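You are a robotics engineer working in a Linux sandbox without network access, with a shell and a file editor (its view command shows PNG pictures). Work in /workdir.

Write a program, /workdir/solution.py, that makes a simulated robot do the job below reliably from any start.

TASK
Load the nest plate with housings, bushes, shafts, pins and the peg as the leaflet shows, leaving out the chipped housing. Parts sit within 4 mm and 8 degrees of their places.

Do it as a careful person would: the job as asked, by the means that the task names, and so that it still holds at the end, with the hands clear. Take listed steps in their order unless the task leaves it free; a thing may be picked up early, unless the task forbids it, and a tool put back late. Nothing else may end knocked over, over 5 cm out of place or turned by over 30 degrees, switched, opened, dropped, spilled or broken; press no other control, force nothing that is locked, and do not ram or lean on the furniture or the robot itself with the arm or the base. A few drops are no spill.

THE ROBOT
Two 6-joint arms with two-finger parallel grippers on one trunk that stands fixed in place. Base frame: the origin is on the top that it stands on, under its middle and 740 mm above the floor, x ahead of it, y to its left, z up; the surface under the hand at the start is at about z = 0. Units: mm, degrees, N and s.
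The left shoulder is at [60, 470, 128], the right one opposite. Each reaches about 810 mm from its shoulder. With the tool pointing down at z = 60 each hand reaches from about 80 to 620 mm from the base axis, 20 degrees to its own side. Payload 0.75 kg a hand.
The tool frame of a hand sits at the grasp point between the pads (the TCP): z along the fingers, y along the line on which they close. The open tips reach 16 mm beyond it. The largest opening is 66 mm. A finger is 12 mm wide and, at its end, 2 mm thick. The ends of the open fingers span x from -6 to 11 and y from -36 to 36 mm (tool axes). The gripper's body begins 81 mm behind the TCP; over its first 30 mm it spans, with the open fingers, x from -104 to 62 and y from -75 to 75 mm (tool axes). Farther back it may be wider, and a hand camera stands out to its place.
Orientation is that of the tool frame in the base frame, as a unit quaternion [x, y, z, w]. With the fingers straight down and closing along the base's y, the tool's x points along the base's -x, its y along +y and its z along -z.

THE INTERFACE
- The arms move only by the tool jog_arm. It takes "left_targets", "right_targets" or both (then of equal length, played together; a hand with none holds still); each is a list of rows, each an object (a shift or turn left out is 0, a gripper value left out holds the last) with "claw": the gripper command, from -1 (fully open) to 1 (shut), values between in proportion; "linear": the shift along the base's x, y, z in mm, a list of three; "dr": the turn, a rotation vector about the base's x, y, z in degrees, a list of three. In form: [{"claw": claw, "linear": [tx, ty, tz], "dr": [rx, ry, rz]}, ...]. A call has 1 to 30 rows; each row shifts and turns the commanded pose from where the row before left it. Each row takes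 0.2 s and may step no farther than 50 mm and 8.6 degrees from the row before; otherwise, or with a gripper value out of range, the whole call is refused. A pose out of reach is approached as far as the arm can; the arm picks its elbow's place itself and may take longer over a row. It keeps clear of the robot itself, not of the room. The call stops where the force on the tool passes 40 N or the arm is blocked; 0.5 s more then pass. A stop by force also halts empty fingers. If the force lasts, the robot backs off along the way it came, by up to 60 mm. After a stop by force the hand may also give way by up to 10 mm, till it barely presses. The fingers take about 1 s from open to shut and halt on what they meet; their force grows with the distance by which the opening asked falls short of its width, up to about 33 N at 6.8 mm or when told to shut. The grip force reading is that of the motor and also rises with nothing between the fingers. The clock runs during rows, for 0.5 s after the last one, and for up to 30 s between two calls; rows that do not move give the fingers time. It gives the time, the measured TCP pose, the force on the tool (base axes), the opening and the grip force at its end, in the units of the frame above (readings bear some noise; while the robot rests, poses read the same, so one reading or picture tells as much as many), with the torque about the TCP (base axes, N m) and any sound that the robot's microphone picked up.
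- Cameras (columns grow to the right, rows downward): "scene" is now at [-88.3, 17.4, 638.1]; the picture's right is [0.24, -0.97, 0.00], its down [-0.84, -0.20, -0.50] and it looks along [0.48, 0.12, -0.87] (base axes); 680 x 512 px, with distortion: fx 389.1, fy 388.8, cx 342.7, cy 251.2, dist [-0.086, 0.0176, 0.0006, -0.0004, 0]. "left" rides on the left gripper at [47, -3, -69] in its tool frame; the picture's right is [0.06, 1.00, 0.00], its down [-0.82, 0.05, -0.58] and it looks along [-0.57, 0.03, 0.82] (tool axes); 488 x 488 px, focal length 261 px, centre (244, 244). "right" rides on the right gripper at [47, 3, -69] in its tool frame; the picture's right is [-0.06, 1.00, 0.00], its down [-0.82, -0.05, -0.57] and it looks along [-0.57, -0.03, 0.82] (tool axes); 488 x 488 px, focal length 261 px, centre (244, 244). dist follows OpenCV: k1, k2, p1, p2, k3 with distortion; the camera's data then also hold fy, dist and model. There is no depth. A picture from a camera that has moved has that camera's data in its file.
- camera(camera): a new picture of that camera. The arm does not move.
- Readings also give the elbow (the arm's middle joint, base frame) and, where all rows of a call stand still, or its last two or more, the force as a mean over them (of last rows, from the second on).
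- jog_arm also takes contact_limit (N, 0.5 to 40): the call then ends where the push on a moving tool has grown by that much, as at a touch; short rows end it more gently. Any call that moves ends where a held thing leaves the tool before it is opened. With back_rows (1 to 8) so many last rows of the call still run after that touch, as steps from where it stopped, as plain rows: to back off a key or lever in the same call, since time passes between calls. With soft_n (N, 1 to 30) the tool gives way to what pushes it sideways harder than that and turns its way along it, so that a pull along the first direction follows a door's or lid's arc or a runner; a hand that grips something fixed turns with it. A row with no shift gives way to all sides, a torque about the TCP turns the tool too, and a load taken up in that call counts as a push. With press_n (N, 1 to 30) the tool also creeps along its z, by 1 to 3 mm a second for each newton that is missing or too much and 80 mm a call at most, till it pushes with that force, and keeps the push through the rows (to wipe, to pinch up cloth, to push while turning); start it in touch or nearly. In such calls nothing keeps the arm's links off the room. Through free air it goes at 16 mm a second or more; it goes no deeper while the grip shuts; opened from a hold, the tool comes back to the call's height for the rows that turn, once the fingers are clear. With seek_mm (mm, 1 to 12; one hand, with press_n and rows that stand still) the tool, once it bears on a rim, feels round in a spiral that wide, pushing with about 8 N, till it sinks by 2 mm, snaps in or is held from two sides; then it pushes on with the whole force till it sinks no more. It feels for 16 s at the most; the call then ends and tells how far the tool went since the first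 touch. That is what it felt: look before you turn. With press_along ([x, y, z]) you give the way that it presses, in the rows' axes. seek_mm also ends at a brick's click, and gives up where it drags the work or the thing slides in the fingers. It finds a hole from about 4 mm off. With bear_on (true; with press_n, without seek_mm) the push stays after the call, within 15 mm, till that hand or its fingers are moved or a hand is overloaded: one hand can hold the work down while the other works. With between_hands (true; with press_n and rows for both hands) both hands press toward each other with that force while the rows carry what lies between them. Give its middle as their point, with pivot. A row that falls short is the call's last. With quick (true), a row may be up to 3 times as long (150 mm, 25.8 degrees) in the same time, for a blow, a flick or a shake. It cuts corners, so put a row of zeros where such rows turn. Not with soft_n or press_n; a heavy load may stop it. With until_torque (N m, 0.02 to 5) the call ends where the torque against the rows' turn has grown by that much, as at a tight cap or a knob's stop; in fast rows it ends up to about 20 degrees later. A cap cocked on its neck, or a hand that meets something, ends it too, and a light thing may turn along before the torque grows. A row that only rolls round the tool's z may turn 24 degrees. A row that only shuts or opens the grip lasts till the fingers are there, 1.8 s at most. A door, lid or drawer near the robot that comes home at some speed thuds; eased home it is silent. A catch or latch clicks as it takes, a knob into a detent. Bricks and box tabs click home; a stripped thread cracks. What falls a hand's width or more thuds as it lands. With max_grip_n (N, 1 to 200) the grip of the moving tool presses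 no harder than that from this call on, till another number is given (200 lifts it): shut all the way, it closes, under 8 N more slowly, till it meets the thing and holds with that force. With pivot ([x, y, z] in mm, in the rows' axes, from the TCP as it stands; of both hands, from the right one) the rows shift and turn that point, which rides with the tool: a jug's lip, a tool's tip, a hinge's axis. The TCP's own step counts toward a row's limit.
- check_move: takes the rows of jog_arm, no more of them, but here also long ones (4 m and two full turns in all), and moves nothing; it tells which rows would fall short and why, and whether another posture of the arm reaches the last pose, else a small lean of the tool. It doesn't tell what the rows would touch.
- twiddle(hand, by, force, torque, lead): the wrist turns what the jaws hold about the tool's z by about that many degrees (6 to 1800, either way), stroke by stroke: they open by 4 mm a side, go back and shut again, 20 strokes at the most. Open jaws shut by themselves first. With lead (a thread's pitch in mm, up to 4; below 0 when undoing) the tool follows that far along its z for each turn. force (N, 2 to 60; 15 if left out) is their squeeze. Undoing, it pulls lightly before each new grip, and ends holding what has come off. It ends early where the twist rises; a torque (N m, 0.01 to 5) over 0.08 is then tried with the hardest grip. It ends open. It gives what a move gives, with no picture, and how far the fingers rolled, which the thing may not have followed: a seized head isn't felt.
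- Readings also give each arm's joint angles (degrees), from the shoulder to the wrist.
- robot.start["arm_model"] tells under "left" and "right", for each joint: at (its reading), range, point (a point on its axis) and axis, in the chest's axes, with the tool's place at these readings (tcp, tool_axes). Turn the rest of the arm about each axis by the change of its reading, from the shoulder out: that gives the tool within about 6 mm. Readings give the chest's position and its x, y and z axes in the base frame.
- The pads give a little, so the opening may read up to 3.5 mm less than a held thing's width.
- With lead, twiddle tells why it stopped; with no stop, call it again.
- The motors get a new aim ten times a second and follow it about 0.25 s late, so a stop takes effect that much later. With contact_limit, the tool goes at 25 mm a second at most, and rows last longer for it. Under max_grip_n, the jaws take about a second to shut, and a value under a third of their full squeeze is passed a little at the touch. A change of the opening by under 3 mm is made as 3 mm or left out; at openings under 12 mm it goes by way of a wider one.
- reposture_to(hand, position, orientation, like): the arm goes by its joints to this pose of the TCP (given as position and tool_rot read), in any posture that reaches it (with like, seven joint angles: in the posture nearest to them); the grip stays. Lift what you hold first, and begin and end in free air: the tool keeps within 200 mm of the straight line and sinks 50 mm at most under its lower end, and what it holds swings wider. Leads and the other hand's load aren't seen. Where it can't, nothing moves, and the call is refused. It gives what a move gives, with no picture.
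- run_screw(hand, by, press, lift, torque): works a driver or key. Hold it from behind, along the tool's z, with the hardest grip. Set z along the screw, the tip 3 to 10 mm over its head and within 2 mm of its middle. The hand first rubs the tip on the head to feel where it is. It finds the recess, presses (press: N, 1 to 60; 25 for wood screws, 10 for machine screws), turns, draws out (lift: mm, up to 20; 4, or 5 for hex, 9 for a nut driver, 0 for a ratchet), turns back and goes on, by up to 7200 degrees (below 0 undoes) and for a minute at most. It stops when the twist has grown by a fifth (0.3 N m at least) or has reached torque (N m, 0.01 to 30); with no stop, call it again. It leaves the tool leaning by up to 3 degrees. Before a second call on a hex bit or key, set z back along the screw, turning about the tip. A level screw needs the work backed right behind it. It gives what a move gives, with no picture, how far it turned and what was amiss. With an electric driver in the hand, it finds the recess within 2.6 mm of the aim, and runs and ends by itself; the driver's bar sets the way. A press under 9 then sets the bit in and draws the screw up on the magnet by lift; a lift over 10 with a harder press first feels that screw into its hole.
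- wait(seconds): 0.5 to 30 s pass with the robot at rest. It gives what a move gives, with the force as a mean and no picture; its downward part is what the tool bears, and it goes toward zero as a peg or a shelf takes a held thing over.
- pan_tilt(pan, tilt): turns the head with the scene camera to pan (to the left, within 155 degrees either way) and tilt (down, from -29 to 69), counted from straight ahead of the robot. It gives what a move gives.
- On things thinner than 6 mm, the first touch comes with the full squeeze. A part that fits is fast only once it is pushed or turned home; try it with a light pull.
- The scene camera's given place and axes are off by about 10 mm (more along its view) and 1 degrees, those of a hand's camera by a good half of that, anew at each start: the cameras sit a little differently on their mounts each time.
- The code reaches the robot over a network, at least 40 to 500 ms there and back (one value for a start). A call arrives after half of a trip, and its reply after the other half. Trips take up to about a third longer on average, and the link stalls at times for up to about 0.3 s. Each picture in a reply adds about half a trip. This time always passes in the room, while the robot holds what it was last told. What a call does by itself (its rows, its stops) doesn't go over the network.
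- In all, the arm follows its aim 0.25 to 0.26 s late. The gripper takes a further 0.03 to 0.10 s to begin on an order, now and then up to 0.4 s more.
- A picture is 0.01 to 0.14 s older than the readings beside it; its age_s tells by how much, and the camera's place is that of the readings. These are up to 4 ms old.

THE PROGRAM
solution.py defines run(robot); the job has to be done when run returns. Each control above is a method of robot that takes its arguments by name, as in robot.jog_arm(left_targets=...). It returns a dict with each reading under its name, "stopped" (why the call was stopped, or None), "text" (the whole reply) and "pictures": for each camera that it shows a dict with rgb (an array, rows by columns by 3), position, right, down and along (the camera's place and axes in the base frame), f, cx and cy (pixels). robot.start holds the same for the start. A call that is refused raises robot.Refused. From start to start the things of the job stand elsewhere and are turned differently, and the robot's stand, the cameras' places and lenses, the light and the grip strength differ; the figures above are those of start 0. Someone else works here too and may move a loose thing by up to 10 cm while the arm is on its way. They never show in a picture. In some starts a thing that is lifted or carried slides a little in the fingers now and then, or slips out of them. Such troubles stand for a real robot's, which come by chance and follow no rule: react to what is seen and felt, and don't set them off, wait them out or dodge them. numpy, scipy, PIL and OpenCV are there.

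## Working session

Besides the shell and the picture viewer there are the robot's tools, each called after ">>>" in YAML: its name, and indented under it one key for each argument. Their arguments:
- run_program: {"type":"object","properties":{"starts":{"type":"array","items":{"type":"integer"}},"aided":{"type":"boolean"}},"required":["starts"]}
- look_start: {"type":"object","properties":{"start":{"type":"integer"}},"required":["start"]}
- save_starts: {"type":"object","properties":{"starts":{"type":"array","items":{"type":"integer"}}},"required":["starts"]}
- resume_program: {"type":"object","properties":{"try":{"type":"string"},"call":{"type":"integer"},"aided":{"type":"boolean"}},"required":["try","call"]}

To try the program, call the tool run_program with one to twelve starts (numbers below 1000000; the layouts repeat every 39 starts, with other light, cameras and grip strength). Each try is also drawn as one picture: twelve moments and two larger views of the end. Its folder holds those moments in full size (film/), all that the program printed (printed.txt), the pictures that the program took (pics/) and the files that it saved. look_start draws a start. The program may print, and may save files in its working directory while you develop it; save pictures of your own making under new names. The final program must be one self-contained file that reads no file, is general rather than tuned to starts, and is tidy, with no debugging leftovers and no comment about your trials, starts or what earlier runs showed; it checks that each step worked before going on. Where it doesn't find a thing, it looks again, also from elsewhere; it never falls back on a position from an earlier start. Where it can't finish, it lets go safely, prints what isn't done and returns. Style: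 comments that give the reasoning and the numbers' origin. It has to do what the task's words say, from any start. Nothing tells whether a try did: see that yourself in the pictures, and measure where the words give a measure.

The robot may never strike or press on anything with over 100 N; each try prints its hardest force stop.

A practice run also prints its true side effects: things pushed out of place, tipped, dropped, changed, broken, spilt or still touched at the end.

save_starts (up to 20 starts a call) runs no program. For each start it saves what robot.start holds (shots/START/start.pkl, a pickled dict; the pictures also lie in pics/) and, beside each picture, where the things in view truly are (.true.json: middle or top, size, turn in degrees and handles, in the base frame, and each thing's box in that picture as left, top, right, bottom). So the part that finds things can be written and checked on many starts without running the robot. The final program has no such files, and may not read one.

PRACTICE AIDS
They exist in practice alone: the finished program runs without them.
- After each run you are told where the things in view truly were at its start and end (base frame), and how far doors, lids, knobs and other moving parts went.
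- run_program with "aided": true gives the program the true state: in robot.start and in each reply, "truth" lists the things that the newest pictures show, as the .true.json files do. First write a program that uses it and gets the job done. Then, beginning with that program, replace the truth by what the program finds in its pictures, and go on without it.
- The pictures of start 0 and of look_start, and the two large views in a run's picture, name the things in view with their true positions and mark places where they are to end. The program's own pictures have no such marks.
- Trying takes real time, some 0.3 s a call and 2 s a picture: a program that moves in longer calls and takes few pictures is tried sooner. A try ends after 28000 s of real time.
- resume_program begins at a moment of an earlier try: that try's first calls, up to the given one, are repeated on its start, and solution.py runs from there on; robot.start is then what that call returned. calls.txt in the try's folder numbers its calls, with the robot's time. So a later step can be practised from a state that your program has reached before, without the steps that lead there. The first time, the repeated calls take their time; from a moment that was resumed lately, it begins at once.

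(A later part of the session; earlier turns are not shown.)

View /workdir/runs/034_start335/film.png

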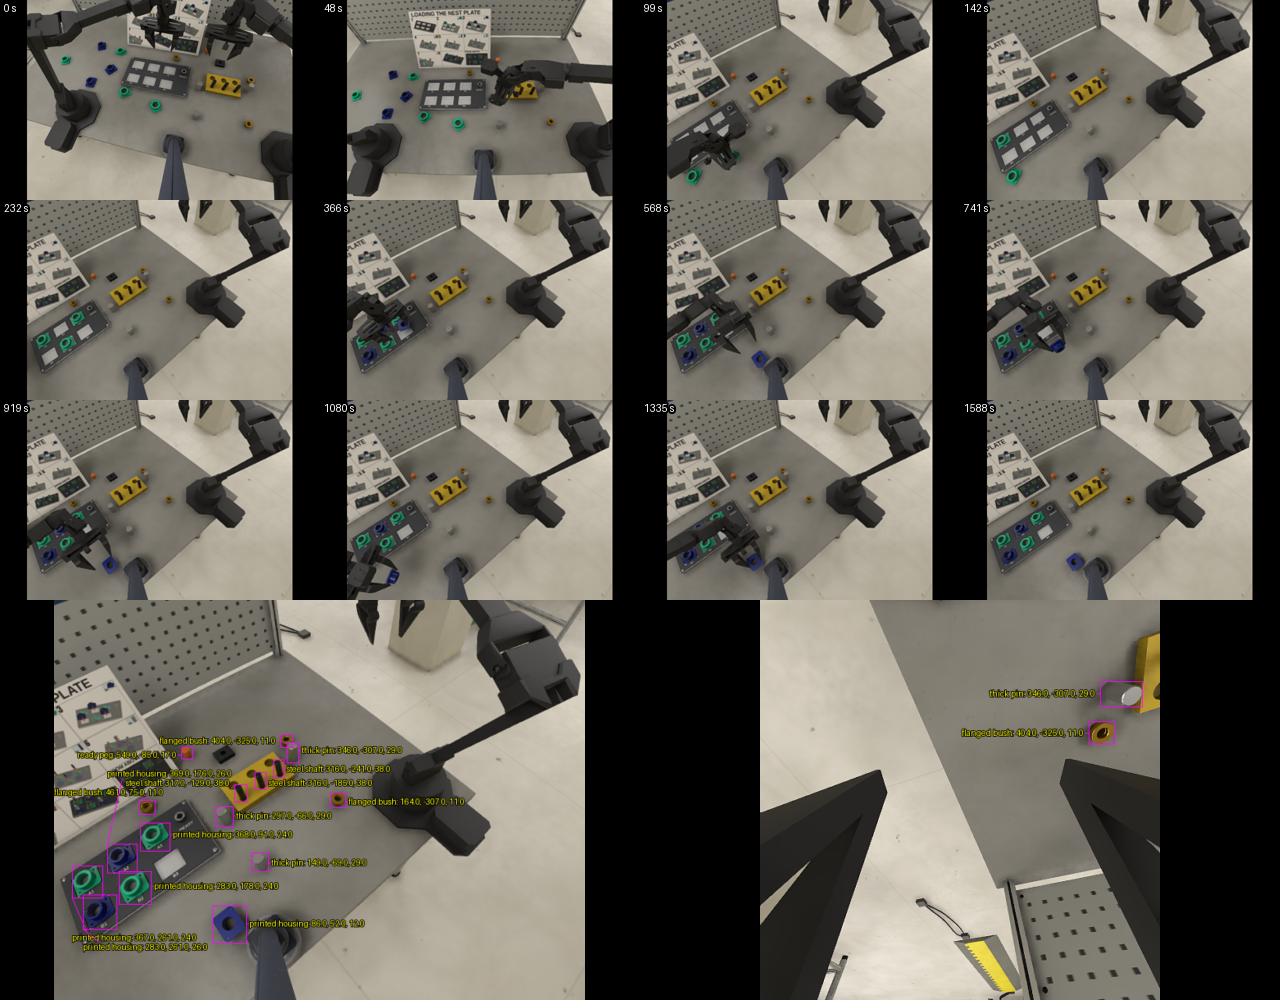

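```bash
cd /workdir && cat src/70_planning.py
```

```text
# ---------------------------------------------------------------- planning

# The leaflet's steps in their order: which kind of part, into what, and in which nests.
GREEN_NESTS, BLUE_NESTS = ("A1", "A3", "B2"), ("A2", "B1", "B3")
STEPS = {GREEN: (None, GREEN_NESTS), BLUE: (None, BLUE_NESTS), BUSH: (GREEN, GREEN_NESTS),
         SHAFT: (BUSH, GREEN_NESTS), PIN: (BLUE, BLUE_NESTS), PEG: (None, ("READY",))}
# Above the plate's top: where a seated part's foot is, and the mouth of the hole that it stands in.
# Housings, shafts and pins stand on the pockets' floor; bushes and peg hang by flange and head.
LEVELS = {GREEN: (-1.8, 0.0), BLUE: (-1.8, 0.0), BUSH: (3.8, 18.2), SHAFT: (-1.8, 25.8), PIN: (-1.8, 21.2),
          PEG: (2.0, 16.0)}

PAD = np.array([4.3, 0.0, 8.0])  # the middle of the pads' ends, in the tool frame
SPINS = np.arange(0, 360, 15)
# Tilting the fingers outward adds up to 100 mm of reach. The last three only serve to get round an
# obstacle on the bench; with them the camera would not see both a held part and its seat.
TILTS = (0, 15, 30, 45, -15, -30)

# Where a part is to go: a nest (None for a spot on the bench), its pose there, the height of the
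# hole's mouth, and the part that has the hole.
Seat = collections.namedtuple("Seat", "nest frame mouth host")
# The tool's poses where it takes a part and where it lets go, and what lies between the fingers.
Plan = collections.namedtuple("Plan", "cost arm pick place width")
NO_PLAN = Plan(np.inf, None, None, None, None)


def seat_on(plate, kind, nest, host):
    spot = placed(plate, Plate.NESTS.get(nest, Plate.SOCKET)) if host is None else host.frame[:3, 3]
    top = plate[2, 3] if host is None else host.frame[2, 3] - LEVELS[host.kind][0]
    foot, mouth = LEVELS[kind]
    return Seat(nest, standing(*spot[:2], top + foot, yaw_of(plate) + 90), top + mouth, host)


def seat_in(bench, kind, nest):
    hosts = [thing for thing in bench.in_nest(nest) if thing.kind is STEPS[kind][0]]
    return seat_on(bench.plate, kind, nest, hosts[0] if hosts else None)


def open_seats(bench, kind):
    """The seats that are ready for a part of that kind and still lack it."""
    host, nests = STEPS[kind]
    seats = [seat_in(bench, kind, nest) for nest in nests if kind not in [thing.kind for thing in bench.in_nest(nest)]]
    return [seat for seat in seats if seat.host or not host]


def seated_shape(kind):
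    foot, mouth = LEVELS[kind]
    return BUSH_TOP if kind is BUSH else kind.shape.above(mouth - foot)


def sits_in(seat, kind, frame):
    """Is a part at this pose home? The limits lie between a seat's play and the task's 4 mm and 8 degrees."""
    miss = placed(frame, kind.height / 2 * UP) - placed(seat.frame, kind.height / 2 * UP)
    turn = wrapped(yaw_of(frame) - yaw_of(seat.frame), kind.period) if kind.period else 0
    return np.hypot(*miss[:2]) < 3.5 and -5 < miss[2] < 2.5 and lean_of(frame) < 4 and abs(turn) < 5


def shows_through(views, kind, bodies, seat):
    """How much of the host's coloured rim is seen where a shaft or pin in its hole would hide it, from 0 to 1."""
    rim = circle((kind.width + seat.host.kind.width) / 4, seat.mouth, 72) + seat.frame[:3, 3] * [1, 1, 0]
    shares = []
    for view in views:
        pixels = view.project(rim)
        behind = view.shows(pixels) & ~view.without(bodies, 0).shows(pixels)
        shares += list(sample(view.tint(seat.host.kind.tint), pixels)[behind])
    return sum(shares) / max(len(shares), 1)


def seen_in(bench, views, kind, seat):
    """The pose of a part of that kind if the pictures show it home in a seat, else None.

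    The outline is held level and at the seat's height, so that a part caught on a rim does not match it.
    """
    shape = seated_shape(kind)
    middle = np.vstack(shape.bodies_at(seat.frame)).mean(0)
    others = [thing for thing in bench.things if (thing.seat, thing.kind) != (seat.nest, kind)]
    views = [view.without([body for thing in others for body in thing.bodies
                           if np.linalg.norm(thing.middle - view.eye) < np.linalg.norm(middle - view.eye)])
             for view in views]
    spread = [1.5, 1.5, 0.3, 0.2, 0.2, 3] if kind.period else [1.5, 1.5, 0.6, 0.6, 0.6, 0.01]
    frame, sureness, _ = fit(views, shape, seat.frame, spread, (5, 3, 2, 2), pose(kind.height / 2 * UP))
    shares = np.array([visible(view, shape.bodies_at(frame)) for view in views])
    if shares.sum() < 0.35 * max(len(views), 1):
        return None
    if not shape.tint:
        # An empty seat's own edges support up to half of an outline that has no colour to go by.
        sureness = (sureness + shares @ [outlined(view, shape, frame) for view in views] / shares.sum()) / 2
    if kind in (SHAFT, PIN):
        # Behind an empty hole all of the rim shows. A polished shaft mirrors up to half as much of its bush.
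        sureness *= shows_through(views, kind, shape.bodies_at(frame), seat) < 0.75
    elif kind is BUSH:
        sureness *= max(share_of(view, "brass", view.project(placed(frame, circle(13.5, 22)))) for view in views) > 0.2
    trace("  seen", kind.name, seat.nest, step_between(seat.frame, frame), sureness, shares)  #D
    return frame if sureness > 0.57 and sits_in(seat, kind, frame) else None


def opening_for(width):
    """7 mm on either side leave room for the arm's errors, and keep the fingers off the neighbours."""
    return min(width + 14, OPEN)


def grasp(kind, frame, spin, tilt):
    """The tool's pose on a part. Tilted tips reach a little lower, so they take hold higher."""
    return hand_pose(placed(frame, kind.grip * UP) + abs(tilt) / 20 * UP, yaw_of(frame) + spin, tilt) @ pose(-PAD)


def above(tool, lowest):
    """The pose raised until a point now at the height lowest clears everything."""
    return shifted(tool, max(0.0, OVER_ALL - lowest) * UP)


def stance(arm, tool, lowest, points, obstacles, least=3.0):
    """The cost of a pose that the hand comes straight down to, with at least that much room round its points."""
    cost, points = max(strain(arm, tool), strain(arm, above(tool, lowest))), placed(tool, points)
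    if cost == np.inf or points[:, 2].min() < 1.5:
        return np.inf
    room = clearance(points, obstacles)  # nothing overhangs, so the way down is no tighter than its end
    # Glare, a blind spot or a snag may be why a try failed, so the next one comes from another side.
    cost += 2 * sum(apart(tool, other) < 40 and abs(wrapped(heading_of(tool) - heading_of(other))) < 25
                    for other in arm.shunned)
    return cost + (max(0, 18 - room) / 5) ** 2 if room > least else np.inf


def stances(arm, kind, frame, obstacles):
    """For each tilt and spin, the cost of holding a part that stands at this pose."""
    if apart(frame, pose(arm.shoulder)) > 760:
        return np.full((len(TILTS), len(SPINS)), np.inf)
    points = gripper_points(opening_for(kind.width))
    return np.array([[stance(arm, grasp(kind, frame, spin, tilt), frame[2, 3], points, obstacles) + (tilt / 18) ** 2
                      for spin in SPINS] for tilt in TILTS])


def best_pair(arm, kind, start, picks, goal, places, period):
    """The cheapest grasp that suits both ends. A round part may be set down with any spin."""
    matching = (SPINS[:, None] - SPINS) % (period or 1) == 0
    costs = np.where(matching, picks[:, :, None] + places[:, None, :], np.inf)
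    i, j, k = np.unravel_index(costs.argmin(), costs.shape)
    return Plan(costs[i, j, k], arm, grasp(kind, start, SPINS[j], TILTS[i]), grasp(kind, goal, SPINS[k], TILTS[i]),
                kind.width)


def seat_stances(bench, arm, kind, seat, movers):
    costs = stances(arm, kind, seat.frame, bench.obstacles(*movers, *bench.in_nest(seat.nest)))
    if seat.nest:
        costs[3:] = np.inf
    return costs


def plan_move(bench, arm, thing, seat):
    picks = stances(arm, thing.kind, thing.frame, bench.obstacles(thing))
    places = seat_stances(bench, arm, thing.kind, seat, [thing])
    return best_pair(arm, thing.kind, thing.frame, picks, seat.frame, places, seat.nest and thing.kind.period)


def free_spots(bench, thing, middle):
    """Seats on the bare bench round a spot, the nearest and roomiest first."""
    obstacles = bench.obstacles(thing)
    spots = grid(np.arange(-200, 201, 20), np.arange(-200, 201, 20), [0]) + np.r_[middle[:2], 0]
    spots = spots[(abs(spots[:, :2] - [330, 0]) < [270, 480]).all(1)]
    rooms = np.array([clearance(spot[None], obstacles) for spot in spots])
    order = np.argsort(np.linalg.norm(spots[:, :2] - middle[:2], axis=1) - 4 * np.minimum(rooms, 70))
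    return [Seat(None, pose(spots[i]), 0.0, None) for i in order if rooms[i] > thing.kind.width / 2 + 25][:10]


def next_move(bench, arms, things, seats):
    """Share the parts out among the seats; returns the easiest move of that as (arm, part, seat), or None.

    Where no one grasp suits both ends, the part is put on the bench, to be taken anew by the same or the other arm.
    """
    kind, costs, ways = things[0].kind, np.full((len(things), len(seats)), 1e6), {}
    picks = {(arm, i): stances(arm, kind, thing.frame, bench.obstacles(thing))
             for arm in arms for i, thing in enumerate(things)}
    places = {(arm, j): seat_stances(bench, arm, kind, seat, things) for arm in arms for j, seat in enumerate(seats)}
    for (giver, i), (taker, j) in itertools.product(picks, places):
        direct = best_pair(giver, kind, pose(), picks[giver, i], pose(), places[taker, j], kind.period).cost
        relayed = picks[giver, i].min() + places[taker, j].min() + 12
        for cost, second in ((direct if giver is taker else np.inf, None), (relayed, taker)):
            if cost + 2 * things[i].setbacks < costs[i, j]:
                costs[i, j], ways[i, j] = cost + 2 * things[i].setbacks, (giver, second)
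    for i, j in sorted(zip(*linear_sum_assignment(costs)), key=costs.__getitem__):
        if (i, j) not in ways:
            break
        giver, taker = ways[i, j]
        if taker is None:
            return giver, things[i], seats[j]
        options = []
        for spot in free_spots(bench, things[i], (190, 0) if taker is not giver else (330, giver.shoulder[1] / 2)):
            stand_in = Thing(kind, spot.frame, 1.0, 0.0)
            cost = plan_move(bench, giver, things[i], spot).cost + plan_move(bench, taker, stand_in, seats[j]).cost
            options.append((cost, spot))
        cost, spot = min(options, key=lambda option: option[0], default=(np.inf, None))
        if cost < np.inf:
            return giver, things[i], spot
    return None


def plan_aside(bench, arm, thing, held, width, tilt):
    """The easiest pose at that tilt in which a held part rests on a free spot of the bench."""
    obstacles, points, plans = bench.obstacles(thing), gripper_points(opening_for(width)), [NO_PLAN]
    # Both this arm and the regrasp that follows have it easiest about 400 mm from the shoulder.
    for spot in free_spots(bench, thing, arm.shoulder + 400 * about_z(polar(arm, pose(thing.middle))[1])[:, 0]):
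        for heading in SPINS:
            tool = hand_pose((0, 0, 0), heading, tilt)
            body = np.vstack(thing.kind.shape.bodies_at(tool @ held))
            tool = shifted(tool, spot.frame[:3, 3] - np.r_[body[:, :2].mean(0), body[:, 2].min()])
            # A part that is laid down with its top toward the shoulder would be hard to stand up from there.
            inward = (tool @ held)[:2, 2] @ (arm.shoulder - tool[:3, 3])[:2] > 0.3 * apart(tool, pose(arm.shoulder))
            plans.append(Plan(stance(arm, tool, 0, points, obstacles) + 8 * inward, arm, None, tool, width))
    return min(plans, key=lambda plan: plan.cost)


def handles(thing, goal):
    """Where level fingers can take a fallen part to bring it to the lean goal.

    Yields the part's pose, the hand's heading, the grip's height on the part, the width there,
    and the part's lean toward that heading.
    """
    kind, frame, slack = thing.kind, thing.frame, np.sin(np.radians(FALLEN))
    if kind.period and lean_of(frame) > 45:
        # The flange would bar the way to the boss, so it is taken itself, across either pair of its sides.
        length, width, thickness = np.ptp(FLANGE, axis=0)
        ways = [(frame, bearing(frame[:3, axis]) + turn, thickness / 2, across)
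                for axis, across in enumerate((length, width)) for turn in (90, -90) if abs(frame[2, axis]) < slack]
    else:
        ends, grips = [frame], [kind.grip]
        if kind in REVERSIBLE:
            ends, grips = [frame, upside_down(kind, frame)], [kind.grip, kind.height - 10]
        ways = [(end, bearing(end[:3, 2]) + spin, grip, kind.width) for end in ends for grip in grips for spin in SPINS
                if abs(np.linalg.norm(end[:2, 2]) * np.sin(np.radians(spin))) < slack]
    for end, heading, grip, width in ways:
        yield end, heading, grip, width, bearing([end[2, 2], end[:3, 2] @ about_z(heading)[:, 0]])
    if goal == 90 and abs(lean_of(frame) - 90) < 25 and not kind.period and kind.height < OPEN - 6:
        # What has rolled up against something can still be taken away by its two ends.
        for turn in (90, -90):
            yield frame, bearing(frame[:3, 2]) + turn, kind.height / 2, kind.height, 90


def plan_righting(bench, arms, thing):
    """How to stand a fallen part up on the bench or, if no grasp allows that, to lay it where one will.

    The hand tips by the change of the part's lean between taking it and setting it down; beyond
    -40 and 50 degrees its cameras would touch the bench. A housing let go at 30 degrees falls upright.
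    """
    obstacles = bench.obstacles(thing)
    upright = (0, 30) if thing.kind in (GREEN, BLUE) else (0,)
    for goal in (*upright, 90, lean_of(thing.frame)):
        picks = []
        for arm, handle, end_tilt in itertools.product(arms, handles(thing, goal), range(-40, 51, 10)):
            frame, heading, grip, width, lean = handle
            points = gripper_points(opening_for(width))
            for tilt in {end_tilt - wrapped(lean - side * goal) for side in (1, -1)}:
                # The tips reach 7 to 9 mm below the pads; they must still get past the part's middle.
                for rise in (0, 2, 4, 5.5, 8) if -46 < tilt < 56 else ():
                    tool = hand_pose(placed(frame, grip * UP) + rise * UP, heading, tilt) @ pose(-PAD)
                    cost = (stance(arm, tool, 0, points, obstacles, 1.5) + (tilt ** 2 + end_tilt ** 2) / 900
                            + rise ** 2 / 5 + abs(grip - thing.kind.grip) / 6)
                    if cost < np.inf:
                        picks.append((cost, arm, tool, frame, width, end_tilt))
        for _, arm, tool, frame, width, end_tilt in sorted(picks, key=lambda pick: pick[0]):
            plan = plan_aside(bench, arm, thing, inverse(tool) @ frame, width, end_tilt)
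            if plan.cost < np.inf:
                thing.frame = frame
                return plan._replace(pick=tool)
    return NO_PLAN


def plan_shove(bench, arms, thing):
    """How shut fingers can push a lying part by its end, along what it has rolled up against and a little off it."""
    obstacles, points, body, plans = bench.obstacles(thing), gripper_points(0), np.vstack(thing.bodies), [NO_PLAN]
    level = max(body[:, 2].min(), bench.floor(thing.middle))
    for end, veer in itertools.product((thing.frame, upside_down(thing.kind, thing.frame)), (-10, 0, 10)):
        # Tilted by 25 degrees with the tips leading, the fingers meet the end 5 mm up, after 5 mm of the way.
        way = standing(*end[:2, 3], level + 14, bearing(end[:3, 2]) + veer)
        shift = 70 * way[:3, 0]
        rooms = np.array([clearance(body + share * shift + UP, obstacles) for share in (0.5, 1, 2)])
        if not rooms[:2].all():
            continue
        for arm, aside, (turn, tilt) in itertools.product(arms, (-3, -1.5, 0, 1.5, 3), ((0, 25), (180, -25))):
            start = hand_pose(placed(way, [-13, aside, 0]), yaw_of(way) + turn, tilt) @ pose(-PAD)
            costs = [stance(arm, shifted(start, share * shift), 0, points, obstacles, 0) for share in (0, 0.5, 1)]
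            cost = np.mean(costs) + 4 * sum(ramp(rooms, 30, 0)) + (aside / 2) ** 2
            plans.append(Plan(cost, arm, start, shifted(start, shift), 0))
    return min(plans, key=lambda plan: plan.cost)
```

```bash
cd /workdir && cat src/40_shapes.py && cat src/50_room.py
```

```text
# ---------------------------------------------------------------- shapes
# All sizes were measured in calibrated close-ups. A part's origin is the middle of its foot.


def circle(radius, height, count=40):
    angles = np.linspace(0, 2 * np.pi, count, endpoint=False)
    return np.c_[radius * np.cos(angles), radius * np.sin(angles), np.full(count, height)]


def barrel(radius, low, high, bevel_low=0.0, bevel_high=0.0):
    return np.vstack([circle(radius - bevel_low, low), circle(radius, low + bevel_low),
                      circle(radius, high - bevel_high), circle(radius - bevel_high, high)])


def slab(length, width, high, corner):
    ring = circle(corner, 0.0, 24) @ about_z(7.5).T
    ring[:, :2] += np.sign(ring[:, :2]) * [length / 2 - corner, width / 2 - corner]
    return np.vstack([ring, ring + high * UP])


def finger_bodies(opening):
    """The two fingers as convex bodies in the tool frame: wedges from the tips back to their rail."""
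    wedge = np.array([[-1, 0, 15.5], [9.6, 0, 15.5], [-1, 2, 15.5], [9.6, 2, 15.5], [25, 0, -25], [19, 22, -30],
                      [-14, 0, -40], [-14, 22, -40], [25, 0, -45], [25, 40, -45],
                      [-20, 0, -75], [-20, 45, -75], [25, 0, -75], [25, 45, -75]])
    return [(wedge + [0, opening / 2, 0]) * [1, sign, 1] for sign in (1, -1)]


def within_hull(hull, pixels, margin):
    sides = np.roll(hull, -1, 0) - hull
    outward = sides[:, ::-1] * [1, -1] / (np.linalg.norm(sides, axis=1, keepdims=True) + 1e-9)
    return (((pixels[:, None] - hull) * outward).sum(2) < margin).all(1)


class Shape:
    """A part as convex bodies, whose joint outline is its silhouette, and rims seen on its ends."""

    swell = 2.5  # per cent

    def __init__(self, tint, bodies, rims):
        self.tint, self.bodies, self.rims = tint, bodies, rims

    def bodies_at(self, frame):
        return [placed(frame, body) for body in self.bodies]

    def above(self, height):
        """What shows of the part when it stands in a hole up to that height."""
        return Shape(self.tint, [np.maximum(body, [-np.inf, -np.inf, height]) for body in self.bodies], self.rims)

    def edges(self, view, frame):
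        outlines = []
        for body in self.bodies:
            pixels = view.project(placed(frame, body))
            order = cv2.convexHull(pixels.astype(np.float32), returnPoints=False)[:, 0]
            outlines.append((body[order], pixels[order]))
        pieces = []
        for corners, hull in outlines:
            sides = np.roll(hull, -1, 0) - hull
            lengths = np.linalg.norm(sides, axis=1) + 1e-9
            ends = np.cumsum(lengths)
            marks = np.linspace(0, ends[-1], int(np.clip(ends[-1] / 3, 16, 110)), endpoint=False)
            side = np.searchsorted(ends, marks, "right")
            share = 1 - (ends[side] - marks) / lengths[side]
            points = corners[side] + (np.roll(corners, -1, 0) - corners)[side] * share[:, None]
            pixels = view.project(placed(frame, points))
            free = np.ones(len(points), bool)
            for _, other in outlines:
                if other is not hull:
                    free &= ~within_hull(other, pixels, 0.3)
            normals = sides[side, ::-1] * [1, -1] / lengths[side, None]
            pieces.append((points[free], normals[free], np.full(free.sum(), TINT_ENDS if self.tint else ANY)))
        eye = placed(inverse(frame), view.eye)
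        low, high = self.bodies[0][:, 2].min(), self.bodies[-1][:, 2].max()
        for radius, height in self.rims:
            if eye[2] > high + 8 if height > (low + high) / 2 else eye[2] < low - 8:
                points = circle(radius, height, int(np.clip(2 * radius * view.focal[0] / np.linalg.norm(eye), 10, 40)))
                pieces.append((points, normals_of(view, frame, points, np.cross(UP, points) / radius),
                               np.full(len(points), ANY)))
        return [np.concatenate(column) for column in zip(*pieces)]


class Fingertips:
    """The outline of the two open fingers' ends, in the tool frame."""

    tint, swell = None, 0.01

    def edges(self, view, frame):
        line = np.array([[-2.7, 0, 5], [-0.9, 0, 15.4], [9.6, 0, 15.4], [12.6, 8, 0]]) + [0, OPEN / 2, 0]
        sides = [(a, b) for path in (line[::-1], line * [1, -1, 1]) for a, b in zip(path, path[1:])]
        points = np.vstack([np.linspace(a, b, 12)[1:-1] for a, b in sides])
        tangents = np.repeat([(b - a) / np.linalg.norm(b - a) for a, b in sides], 10, axis=0)
        return points, normals_of(view, frame, points, tangents), np.full(len(points), LIGHTER)


class Socket:
    """The light rim of the READY socket; its origin is in the middle of the mouth."""

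    tint, swell = None, 2.5

    def edges(self, view, frame):
        points = np.vstack([circle(12.45, 0.0), circle(7.4, -0.4)])
        tangents = np.cross(UP, points) / np.repeat([-12.45, 7.4], 40)[:, None]
        return points, normals_of(view, frame, points, tangents), np.full(len(points), LIGHTER)


class Plate:
    """The nest plate. Its origin is on its top, amid the pockets; x points to row A, y to column 1."""

    tint, swell = None, 0.01
    TOP, DEPTH = 16.0, 1.8
    POCKET = np.array([50.9, 60.9])
    NESTS = {row + column: np.array([x, y, 0.0]) for row, x in (("A", 43.15), ("B", -43.15))
             for column, y in (("1", 85.4), ("2", 0.0), ("3", -85.4))}
    SOCKET = np.array([42.8, -159.2, 16.0])
    CORNERS = np.array([[89.7, 138.0, 0], [-89.7, 138.0, 0], [-89.7, -191.5, 0], [89.7, -191.5, 0]])

    def __init__(self, empty=tuple(NESTS)):
        self.empty = empty

    def edges(self, view, frame):
        eye = placed(inverse(frame), view.eye)
        points, tangents = [], []
        for name in self.empty:
            corners = self.NESTS[name] + np.c_[self.POCKET / 2 * [[1, 1], [1, -1], [-1, -1], [-1, 1]], np.zeros(4)]
            for a, b in zip(corners, np.roll(corners, -1, 0)):
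                # Where the eye sees a pocket's wall, the light floor begins at the wall's foot.
                sunk = self.DEPTH * (np.cross(b - a, UP) @ (eye - a) > 0)
                points += list(np.linspace(a, b, 10)[1:-1] - sunk * UP)
                tangents += [b - a] * 8
        for a, b in zip(self.CORNERS, np.roll(self.CORNERS, -1, 0)):
            # The near sides show a striped flank; only the far ones stand clean against the bench.
            if np.cross(b - a, UP) @ (eye - a) < 0:
                points += list(np.linspace(a, b, 24)[2:-2])
                tangents += [b - a] * 20
        points, tangents = np.reshape(points, (-1, 3)), np.reshape(tangents, (-1, 3))
        tangents = tangents / np.linalg.norm(tangents, axis=1, keepdims=True)
        return points, normals_of(view, frame, points, tangents), np.full(len(points), LIGHTER)

    @classmethod
    def pattern(cls):
        """Points of the top and whether they are light: the pockets' floors are, the rest is dark."""
        points = grid(np.arange(-84, 85, 12), np.arange(-182, 134, 13), [0])
        light = [(abs(points - middle)[:, :2] < cls.POCKET / 2).all(1) for middle in cls.NESTS.values()]
        return points + cls.TOP * UP, np.any(light, axis=0)


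# The leaflet is an A3 sheet that leans back until its top is 265 mm high; x runs up the sheet.
LEAFLET, LEAFLET_LEAN = np.array([297.0, 420.0]), pose(rotation=about_y(-63.2))


def leaflet_pattern():
    """Points and whether they are light: the gutters between the 3 x 3 figures are, these and the surround not."""
    points = grid(np.arange(-21, 320, 11), np.arange(-231, 232, 11), [0])
    up, across = points[:, 0], points[:, 1]
    beyond = np.maximum(abs(up - LEAFLET[0] / 2) - LEAFLET[0] / 2, abs(across) - LEAFLET[1] / 2)
    from_figure = np.maximum(abs(wrapped(across, 135)) / 55, abs(wrapped(up - 46, 87)) / 34)
    light = (beyond < -3) & (up < 270) & (from_figure > 1)
    sure = light | (beyond > 5) | ((up < 270) & (from_figure < 0.5))
    return placed(LEAFLET_LEAN, points[sure]), light[sure]


# grip: the height on the part where the pads take it. width: what lies between them there.
# period: the turn after which the part looks the same, or 0 if it is round. count: how many there are.
Kind = collections.namedtuple("Kind", "name tint shape height grip width period count")
FLANGE = slab(57.8, 47.8, 4.7, 8)
GREEN = Kind("green housing", "green",
             Shape("green", [FLANGE, barrel(20.3, 4.7, 20, 0, 1)], [(13.2, 18.6), (12.9, 0)]),
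             height=20, grip=16, width=40.6, period=180, count=4)
BLUE = Kind("blue housing", "blue",
            Shape("blue", [FLANGE, barrel(18.3, 4.7, 23, 0, 1.3)], [(13.5, 21), (13.5, 0)]),
            height=23, grip=17, width=36.6, period=180, count=3)
BUSH = Kind("bush", "brass",
            Shape("brass", [barrel(12.4, 0, 14.4, 0.7), barrel(17, 14.4, 22, 0, 0.55)], [(9, 21.3), (8.6, 0)]),
            height=22, grip=19, width=34, period=0, count=3)
SHAFT = Kind("shaft", "dark", Shape(None, [barrel(8, 0, 66, 1.2, 1.2)], []),
             height=66, grip=39, width=16, period=0, count=3)
PIN = Kind("pin", None, Shape(None, [barrel(12.5, 0, 57, 0.8, 1.5)], [(11.3, 56.8), (11.3, 0.2)]),
           height=57, grip=34, width=25, period=0, count=3)
PEG = Kind("peg", "orange", Shape("orange", [barrel(6.7, 0, 14.7, 0.9), barrel(10.9, 14.7, 34, 1.5, 1.5)], []),
           height=34, grip=25, width=21.8, period=0, count=1)
# Near the plate a bush's flank mirrors other colours; only its top still looks like itself.
BUSH_TOP = Shape(None, [barrel(17, 21.4, 22, 0, 0.55)], [])
REVERSIBLE = (SHAFT, PIN)  # both ends are alike
# The shafts' rack and the peg's stand only have to be kept clear of. The rack is as yellow as brass.
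RACK = Kind("rack", "brass", Shape("brass", [slab(170, 100, 20, 1)], []),
            height=20, grip=0, width=100, period=180, count=1)
STAND = Kind("stand", "dark", Shape(None, [slab(50, 40, 14, 1)], []),
             height=14, grip=0, width=40, period=180, count=1)
RACK_HOLES = grid([-56, 0, 56], [-25, 25], [0])


# ---------------------------------------------------------------- keeping clear

# Solid from its top down, over a rectangle of these half sides that is widened by the radius.
Obstacle = collections.namedtuple("Obstacle", "frame half radius top")

# The head's pole with its foot, and each arm's base plate and turret.
ROBOT = [Obstacle(pose(), (0, 0), 30, 700), Obstacle(pose(), (0, 0), 54, 90)] + [
    Obstacle(standing(*shoulder[:2]), (0, 0), radius, top)
    for shoulder in SHOULDERS.values() for radius, top in ((108, 10), (75, 220))]
ROBOT_BODIES = [placed(part.frame, barrel(part.radius + 5, 0, min(part.top, 500))) for part in ROBOT]
# Nothing on the bench or the loaded plate is higher than 78 mm; the rest is for the arm's sag.
OVER_ALL = 92.0


def box(low, high, spacing=13):
    """Points on the faces of a box. With 13 mm between them, no 16 mm shaft gets in unnoticed."""
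    points = grid(*(np.linspace(a, b, 2 + (b - a) // spacing) for a, b in zip(low, high)))
    return points[((points == low) | (points == high)).any(1)]


# Behind the fingers: their rail, the hand camera, the camera block opposite, and the wrist, which stays high.
GRIPPER = np.vstack([box([-30, -75, -111], [30, 75, -81]), box([43, -15, -97], [62, 15, -75]),
                     box([-108, -25, -150], [-58, 25, -98]), box([-45, -45, -245], [45, 45, -140], 46)])


def gripper_points(opening):
    """Points all over the gripper, in the tool frame. A finger's faces are spanned between rings of its corners."""
    corners = np.array(finger_bodies(opening))
    rings = corners[:, [[0, 1, 3, 2], [6, 4, 5, 7], [6, 8, 9, 7], [10, 12, 13, 11]]]
    rings = np.linspace(rings, np.roll(rings, 1, 2), 3, endpoint=False, axis=2)
    faces = [np.linspace(rings[:, first], rings[:, first + 1], count) for first, count in ((0, 6), (2, 4))]
    return np.vstack([*(face.reshape(-1, 3) for face in faces), GRIPPER])


def clearance(points, obstacles):
    """The least distance of any of the points from any of the obstacles."""
    frames, halves, radii, tops = map(np.array, zip(*obstacles))
    local = (points - frames[:, None, :3, 3]) @ frames[:, :3, :3]
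    aside = np.linalg.norm(np.maximum(abs(local[..., :2]) - halves[:, None], 0), axis=2) - radii[:, None]
    return np.hypot(np.maximum(aside, 0), np.maximum(local[..., 2] - tops[:, None], 0)).min()


def base_room(arm, joints):
    """As check_move shows, the robot keeps the gripper 0 to 18 mm clear of a drum as wide as the
    arm's base plate and 100 mm high, going by the joints' readings. This is the room left."""
    tool, drum = forward(arm.shoulder, joints), Obstacle(standing(*arm.shoulder[:2]), (0, 0), 108, 100)
    return np.inf if apart(tool, drum.frame) > 300 else clearance(placed(tool, gripper_points(55)), [drum])


def strain(arm, tool):
    """How awkward a pose is: 0 when easy, infinite near the joints' ends or with the arm almost straight."""
    joints = arm.joints_for(tool)
    inside = (joints > JOINT_LOW + [5, 5, 33, 5, 120, 12]) & (joints < JOINT_HIGH - [5, 5, 15, 5, 5, 12])
    room = base_room(arm, joints) if inside.all() else 0
    if room == 0:
        return np.inf
    return np.sum(np.square([max(0, 65 - joints[2]) / 15, joints[3] / 40, joints[5] / 100, max(0, 20 - room) / 5]))


def passable(arm, tool):
    """Near a straight elbow or wrist the joints would have to race to follow the rows."""
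    joints = arm.joints_for(tool)
    inside = (joints > JOINT_LOW + [3, 3, 23, 45, 113, 3]) & (joints < JOINT_HIGH - [3, 3, 3, 45, 3, 3])
    return inside.all() and base_room(arm, joints) > 0


def polar(arm, tool):
    """A tool pose as radius, bearing and height about the shoulder, heading from that bearing, and tilt."""
    offset, heading = tool[:3, 3] - arm.shoulder, heading_of(tool)
    tilt = bearing([-tool[2, 2], tool[:3, 2] @ about_z(heading)[:, 0]])
    return np.array([np.hypot(*offset[:2]), bearing(offset), tool[2, 3], wrapped(heading - bearing(offset)), tilt])


def from_polar(arm, radius, angle, height, heading, tilt):
    return hand_pose(np.r_[(arm.shoulder + radius * about_z(angle)[:, 0])[:2], height], angle + heading, tilt)


def route(arm, goal, points, obstacles):
    """Poses from here to the goal, in an arc round the shoulder; drawn in, raised or untilted if need be."""
    start, end = polar(arm, arm.tool), polar(arm, goal)
    # Where it is tight at either end, the way between need be no roomier.
    wanted = np.clip(min(clearance(placed(tool, points), obstacles) for tool in (arm.tool, goal)) - 2, 1, 25)
    ways = []
    for rise, radius, tilt in itertools.product((0, 60, 130, 200), (np.inf, 420, 300), (1, 0)):
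        corners = np.array([start, start, end, end])
        corners[1:3, 0] = np.minimum(corners[1:3, 0], radius)
        corners[1:3, 2] += rise
        corners[1:3, 4] *= tilt
        poses = [from_polar(arm, *stop) for a, b in zip(corners, corners[1:]) if (a != b).any()
                 for stop in np.linspace(a, b, 31)[1:]] + [goal]
        rooms = np.array([clearance(placed(tool, points), obstacles) for tool in poses])
        # A hand that starts in touch with something has a few steps to get clear.
        room, smooth = rooms[min((rooms > 0).argmax(), 4):].min(), all(passable(arm, tool) for tool in poses)
        if room > 0:
            ways.append((smooth, room, poses))
        if smooth and room >= wanted:
            break
    if not ways:
        arm.shunned.append(goal)
        raise NoWay(f"the {arm.side} hand has no free way")
    return [arm.tool] + max(ways, key=lambda way: way[:2])[2]


def wall_behind(view, leaflet):
    """The pegboard, as an obstacle. Its raised lower edge is the longest, strongest line behind the leaflet."""
    # The stand's base plate is 193 mm deep, and the sheet hides the bench up to 330 mm to either side.
    depths, across = np.arange(190, 460, 4), np.r_[-560:-329:10, 330:561:10]
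    best = 4.0, leaflet @ standing(193, 0)
    for yaw in range(-12, 13):
        frame = leaflet @ standing(0, 0, 0, yaw)
        pixels = view.project(placed(frame, grid(depths, across, [0]))).reshape(len(depths), -1, 2)
        steps = abs(np.diff(sample(view.rgb, pixels).mean(2), axis=0)) * view.shows(pixels[1:])
        line = np.percentile(steps, 40, axis=1)
        if line.max() > best[0]:
            # Seen from the head, that edge lies up to 35 mm behind the board's face.
            best = line.max(), frame @ standing(depths[line.argmax()] - 35, 0)
    return Obstacle(best[1] @ standing(500, 0), (500, 2000), 0, 2000)
```

```bash
cd /workdir && cat src/10_geometry.py src/20_arm.py
```

```text
"""Load the nest plate as its leaflet shows, leaving out the chipped housing.

The joints' readings and the cameras' mounts are several degrees and millimetres off, so both arms are
first calibrated on the plate. The head then surveys the bench, and the parts are moved one at a time,
in the leaflet's order. Each is measured from close by before it is taken, measured again together
with its seat while it is held over that, lowered with a few newtons, and looked at once it is let go.
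All measuring is done by fitting a part's known outline to the edges in a picture.

Whatever goes otherwise than planned raises a Setback. The job then puts down what it holds, looks
for what is missing, stands fallen parts up again, and carries on from what it sees.
"""
import collections
import contextlib
import copy
import itertools

import cv2
import numpy as np
from scipy.ndimage import binary_fill_holes, gaussian_filter, gaussian_filter1d, label, map_coordinates, maximum_filter
from scipy.optimize import least_squares, linear_sum_assignment
from scipy.spatial.transform import Rotation

# ---------------------------------------------------------------- poses
# A pose is a 4 x 4 matrix; lengths are in mm and angles in degrees.

UP = np.array([0.0, 0.0, 1.0])


def pose(position=(0, 0, 0), rotation=np.eye(3)):
    matrix = np.eye(4)
    matrix[:3, :3], matrix[:3, 3] = rotation, position
    return matrix


def about_y(angle):
    c, s = np.cos(np.radians(angle)), np.sin(np.radians(angle))
    return np.array([[c, 0, s], [0, 1, 0], [-s, 0, c]])


def about_z(angle):
    c, s = np.cos(np.radians(angle)), np.sin(np.radians(angle))
    return np.array([[c, -s, 0], [s, c, 0], [0, 0, 1]])


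def turned(vector):
    return cv2.Rodrigues(np.radians(np.array(vector, float)))[0]


def turn_of(rotation):
    return Rotation.from_matrix(rotation).as_rotvec(degrees=True)


def inverse(frame):
    return pose(-frame[:3, :3].T @ frame[:3, 3], frame[:3, :3].T)


def placed(frame, points):
    return np.asarray(points, float) @ frame[:3, :3].T + frame[:3, 3]


def nudged(frame, step):
    """The pose shifted by step[:3] and turned by step[3:], both in its own axes."""
    return frame @ pose(step[:3], turned(step[3:]))


def step_between(a, b):
    """The step that nudges pose a into pose b."""
    relative = inverse(a) @ b
    return np.r_[relative[:3, 3], turn_of(relative[:3, :3])]


def shifted(frame, shift):
    return pose(frame[:3, 3] + shift, frame[:3, :3])


def standing(x, y, z=0.0, yaw=0.0):
    return pose((x, y, z), about_z(yaw))


def bearing(vector):
    return np.degrees(np.arctan2(vector[1], vector[0]))


def yaw_of(frame):
    return bearing(frame[:3, 0])


def lean_of(frame):
    return np.degrees(np.arccos(np.clip(frame[2, 2], -1, 1)))


def wrapped(angle, period=360.0):
    return (angle + period / 2) % period - period / 2


def apart(a, b):
    """Distance of two poses as seen from above."""
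    return np.linalg.norm(a[:2, 3] - b[:2, 3])


def grid(xs, ys, zs):
    return np.stack(np.meshgrid(xs, ys, zs, indexing="ij"), -1).reshape(-1, 3).astype(float)


def hand_pose(position, heading, tilt=0.0):
    """Fingers down, the camera looking toward heading, the tips swung that way by tilt."""
    return pose(position, about_z(heading) @ about_y(180 - tilt))


def heading_of(hand):
    return bearing(hand[:3, 1]) - 90


# ---------------------------------------------------------------- arms

# Link lengths and joint ranges, as robot.start["arm_model"] gives them.
SHOULDERS = {"left": np.array([60.0, 470.0, 128.0]), "right": np.array([60.0, -470.0, 128.0])}
UPPER_ARM, FOREARM, HAND = np.array([59.5, 0.0, 300.0]), 300.0, 200.0
JOINT_LOW = np.array([-175, -104, 2, -175, -105, -175.0])
JOINT_HIGH = np.array([175, 70, 178, 175, 126, 175.0])
# The hand cameras' nominal poses in the tool frame.
MOUNTS = {"left": pose([47, -3, -67.85], turned([-28.07, -26.43, 83.65])),
          "right": pose([47, 3, -67.9], turned([-26.86, -28.51, 90.22]))}
OPEN = 66.0
# Measured: each joint rests this far beyond its command (sag), less what friction holds back (play),
# without load and for each 300 mm of the lever on which the hand's weight pulls.
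SAG, SAG_BY_LEVER = np.array([0, -0.1, -0.05, 0, 0.0, 0]), np.array([0, 0.8, 0.6, 0.5, 0.5, 0])
PLAY, PLAY_BY_LEVER = np.array([0.33, 0.15, 0.15, 0.18, 0.18, 0.36]), np.array([0, 0.4, 0.35, 0.3, 0.3, 0])


def forward(shoulder, joints):
    """Tool pose for the six joint angles."""
    frame = about_z(joints[0]) @ about_y(joints[1])
    elbow = shoulder + frame @ UPPER_ARM
    frame = frame @ about_y(joints[2])
    wrist = elbow + FOREARM * frame[:, 2]
    frame = frame @ about_z(joints[3]) @ about_y(joints[4]) @ about_z(joints[5])
    return pose(wrist + HAND * frame[:, 2], frame)


def backward(shoulder, tool):
    """Joint angles (elbow up) for a tool pose; beyond reach, those of the stretched arm."""
    wrist = tool[:3, 3] - HAND * tool[:3, 2] - shoulder
    upper, crank = np.linalg.norm(UPPER_ARM), np.arctan2(UPPER_ARM[0], UPPER_ARM[2])
    bend = np.arccos(np.clip((wrist @ wrist - upper ** 2 - FOREARM ** 2) / (2 * upper * FOREARM), -1, 1))
    lift = (np.arctan2(np.hypot(*wrist[:2]), wrist[2])
            - np.arctan2(FOREARM * np.sin(bend), upper + FOREARM * np.cos(bend)))
    arm = np.r_[bearing(wrist), np.degrees([lift - crank, bend + crank])]
    rest = (about_z(arm[0]) @ about_y(arm[1] + arm[2])).T @ tool[:3, :3]
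    return np.r_[arm, bearing(rest[:, 2]), lean_of(rest), bearing([-rest[2, 0], rest[2, 1]])]


def levers(joints):
    """Horizontal lever of the hand's middle about each joint, in units of 300 mm."""
    tool = forward(np.zeros(3), np.r_[0, joints[1:]])
    hand, elbow = tool[:3, 3] - HAND / 2 * tool[:3, 2], about_y(joints[1]) @ UPPER_ARM
    return np.array([0, hand[0], hand[0] - elbow[0], hand[1], HAND / 2 * tool[0, 2], 0]) / 300


def camera_pose(picture):
    axes = np.array([picture["right"], picture["down"], picture["along"]], float).T
    return pose(picture["position"], Rotation.from_matrix(axes).as_matrix())


def paced(poses, stride):
    """Thin out a dense list of poses to rows of at most stride mm, starting and ending gently."""
    steps = [step_between(a, b) for a, b in zip(poses, poses[1:])]
    # 6.5 degrees a row leave room below the robot's 8.6 for the friction to be made up.
    length = np.cumsum([0] + [max(np.linalg.norm(s[:3]) / stride, np.linalg.norm(s[3:]) / 6.5) for s in steps])
    count = int(length[-1]) + 3
    speed = np.minimum(1, (0.5 + np.minimum(np.arange(count), np.arange(count)[::-1])) / 2)
    marks = np.interp(np.cumsum(speed) / speed.sum() * length[-1], length, np.arange(len(poses)))
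    whole = np.minimum(marks.astype(int), len(steps) - 1)
    return [nudged(poses[i], steps[i] * (mark - i)) for i, mark in zip(whole, marks)]


class Setback(Exception):
    """Something went otherwise than planned; the job looks again and plans anew."""


class NoWay(Setback):
    """A move was not begun, because something stands in its way."""


class Arm:
    """An arm with its calibration, and with moves that make up for its soft, sticky joints.

    Poses are true poses; joint angles are as the motors read them.
    """

    def __init__(self, robot, side):
        self.robot, self.side, self.shoulder = robot, side, SHOULDERS[side]
        self.errors = np.zeros(12)  # of the six joint readings and of the camera's mount
        self.opening = OPEN
        self.note(robot.start)
        self.command, self.command_known = self.joints, False
        self.shunned = []  # the poses in which something went wrong
        self.way = np.ones(6)  # the direction in which each joint moved last
        self.learned = np.zeros((2, 6))  # what the lag has differed from its model, for either direction

    def note(self, reading):
        """Take in a reading. Its joint angles are rounded to 0.1 degrees; its position sharpens them."""
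        sign = -1 if self.side == "left" else 1
        joints = np.delete(reading[self.side + "_joint angles"], 2) * [sign, 1, 1, sign, 1, sign]
        here = forward(self.shoulder, joints)[:3, 3]
        slopes = np.array([forward(self.shoulder, joints + step)[:3, 3] - here for step in np.eye(6)])
        miss = reading[self.side + "_position"] - here
        self.joints = joints + slopes @ np.linalg.solve(slopes.T @ slopes + 10 * np.eye(3), miss)
        self.width, self.stopped = reading[self.side + "_width"], reading.get("stopped")

    @property
    def tool(self):
        return forward(self.shoulder, self.joints + self.errors[:6])

    def joints_for(self, tool):
        return backward(self.shoulder, tool) - self.errors[:6]

    def camera_at(self, joints, errors):
        return nudged(forward(self.shoulder, joints + errors[:6]), errors[6:]) @ MOUNTS[self.side]

    def look(self):
        picture = self.robot.camera(camera=self.side)["pictures"][self.side]
        view = View(picture, self.camera_at(self.joints, self.errors))
        view.hide([placed(self.tool, body) for body in finger_bodies(self.width)])
        return view

    def lag(self, joints):
        lever = levers(joints)
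        return (SAG + SAG_BY_LEVER * lever - self.way * (PLAY + PLAY_BY_LEVER * abs(lever))
                + self.learned[(self.way > 0).astype(int), range(6)])

    def reset_to(self, joints):
        """Rows count from the commanded pose, which a stop leaves unknown; this makes it known again."""
        goal = forward(self.shoulder, joints)
        try:
            self.note(self.robot.reposture_to(hand=self.side, position=goal[:3, 3].tolist(),
                                              orientation=Rotation.from_matrix(goal[:3, :3]).as_quat().tolist()))
        except self.robot.Refused:
            return  # the estimate is good enough to get to a freer place, where this is tried again
        self.command, self.command_known = joints, not self.stopped

    def play(self, rows):
        """Run rows; False if they fell short. A stop, by force or because a part fell, is a setback."""
        for first in range(0, len(rows), 30):
            part = [dict(row, claw=1 - 2 * self.opening / OPEN) for row in rows[first:first + 30]]
            try:
                reply = self.robot.jog_arm(**{self.side + "_targets": part})
                self.note(reply)
            except self.robot.Refused as refusal:
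                self.stopped = f"a move was refused: {refusal}"
            if self.stopped or "out of reach" in reply["text"]:
                self.command, self.command_known = self.joints - self.lag(self.joints), False
                if self.stopped:
                    raise Setback(self.stopped.split(";")[0])
                return False
        return True

    def follow(self, poses, free=True):
        """Pass through the poses, one a row. A move that ends in free air teaches the joints' lag."""
        rows, last, aim = [], self.joints, forward(self.shoulder, self.command)
        for joints in map(self.joints_for, poses):
            moving = abs(joints - last) > 0.05  # less than that is lost in the readings' rounding
            self.way = np.where(moving, np.sign(joints - last), self.way)
            self.command = np.where(moving, joints - self.lag(joints), self.command)
            last, before, aim = np.where(moving, joints, last), aim, forward(self.shoulder, self.command)
            shift, turn = aim[:3, 3] - before[:3, 3], turn_of(aim[:3, :3] @ before[:3, :3].T)
            count = 1 + int(max(np.linalg.norm(shift) / 49, np.linalg.norm(turn) / 8.5))
            rows += [{"linear": (shift / count).tolist(), "dr": (turn / count).tolist()}] * count
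        moved = last != self.joints
        if not self.play(rows + [{}]):
            return False
        if free:
            surprise = self.joints - self.command - self.lag(last)
            self.learned[(self.way > 0).astype(int), range(6)] += 0.7 * moved * np.clip(surprise, -1, 1)
        return True

    def move(self, goal, stride=20.0, free=True):
        """A short straight move."""
        start = self.tool
        return self.follow(paced([start, goal], stride), free)

    def swung(self, point, spot):
        """The present pose with the wrist turned just so far that a point of the tool is over a spot.

        The wrist joints have short levers, so their friction costs tenths of a millimetre,
        where that of the shoulder and elbow costs several.
        """
        wrist = placed(self.tool, [0, 0, -HAND])
        lever = placed(self.tool, point) - wrist
        shift = np.r_[(spot - placed(self.tool, point))[:2], 0]
        rotation = turned(np.degrees(np.cross(UP, shift) / lever[2]))
        return pose(wrist - rotation @ wrist, rotation) @ self.tool

    def set_fingers(self, opening):
        """A row that only moves the fingers lasts till they are there; the second lets the grip build up."""
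        self.opening = opening
        self.play([{}, {}])
```

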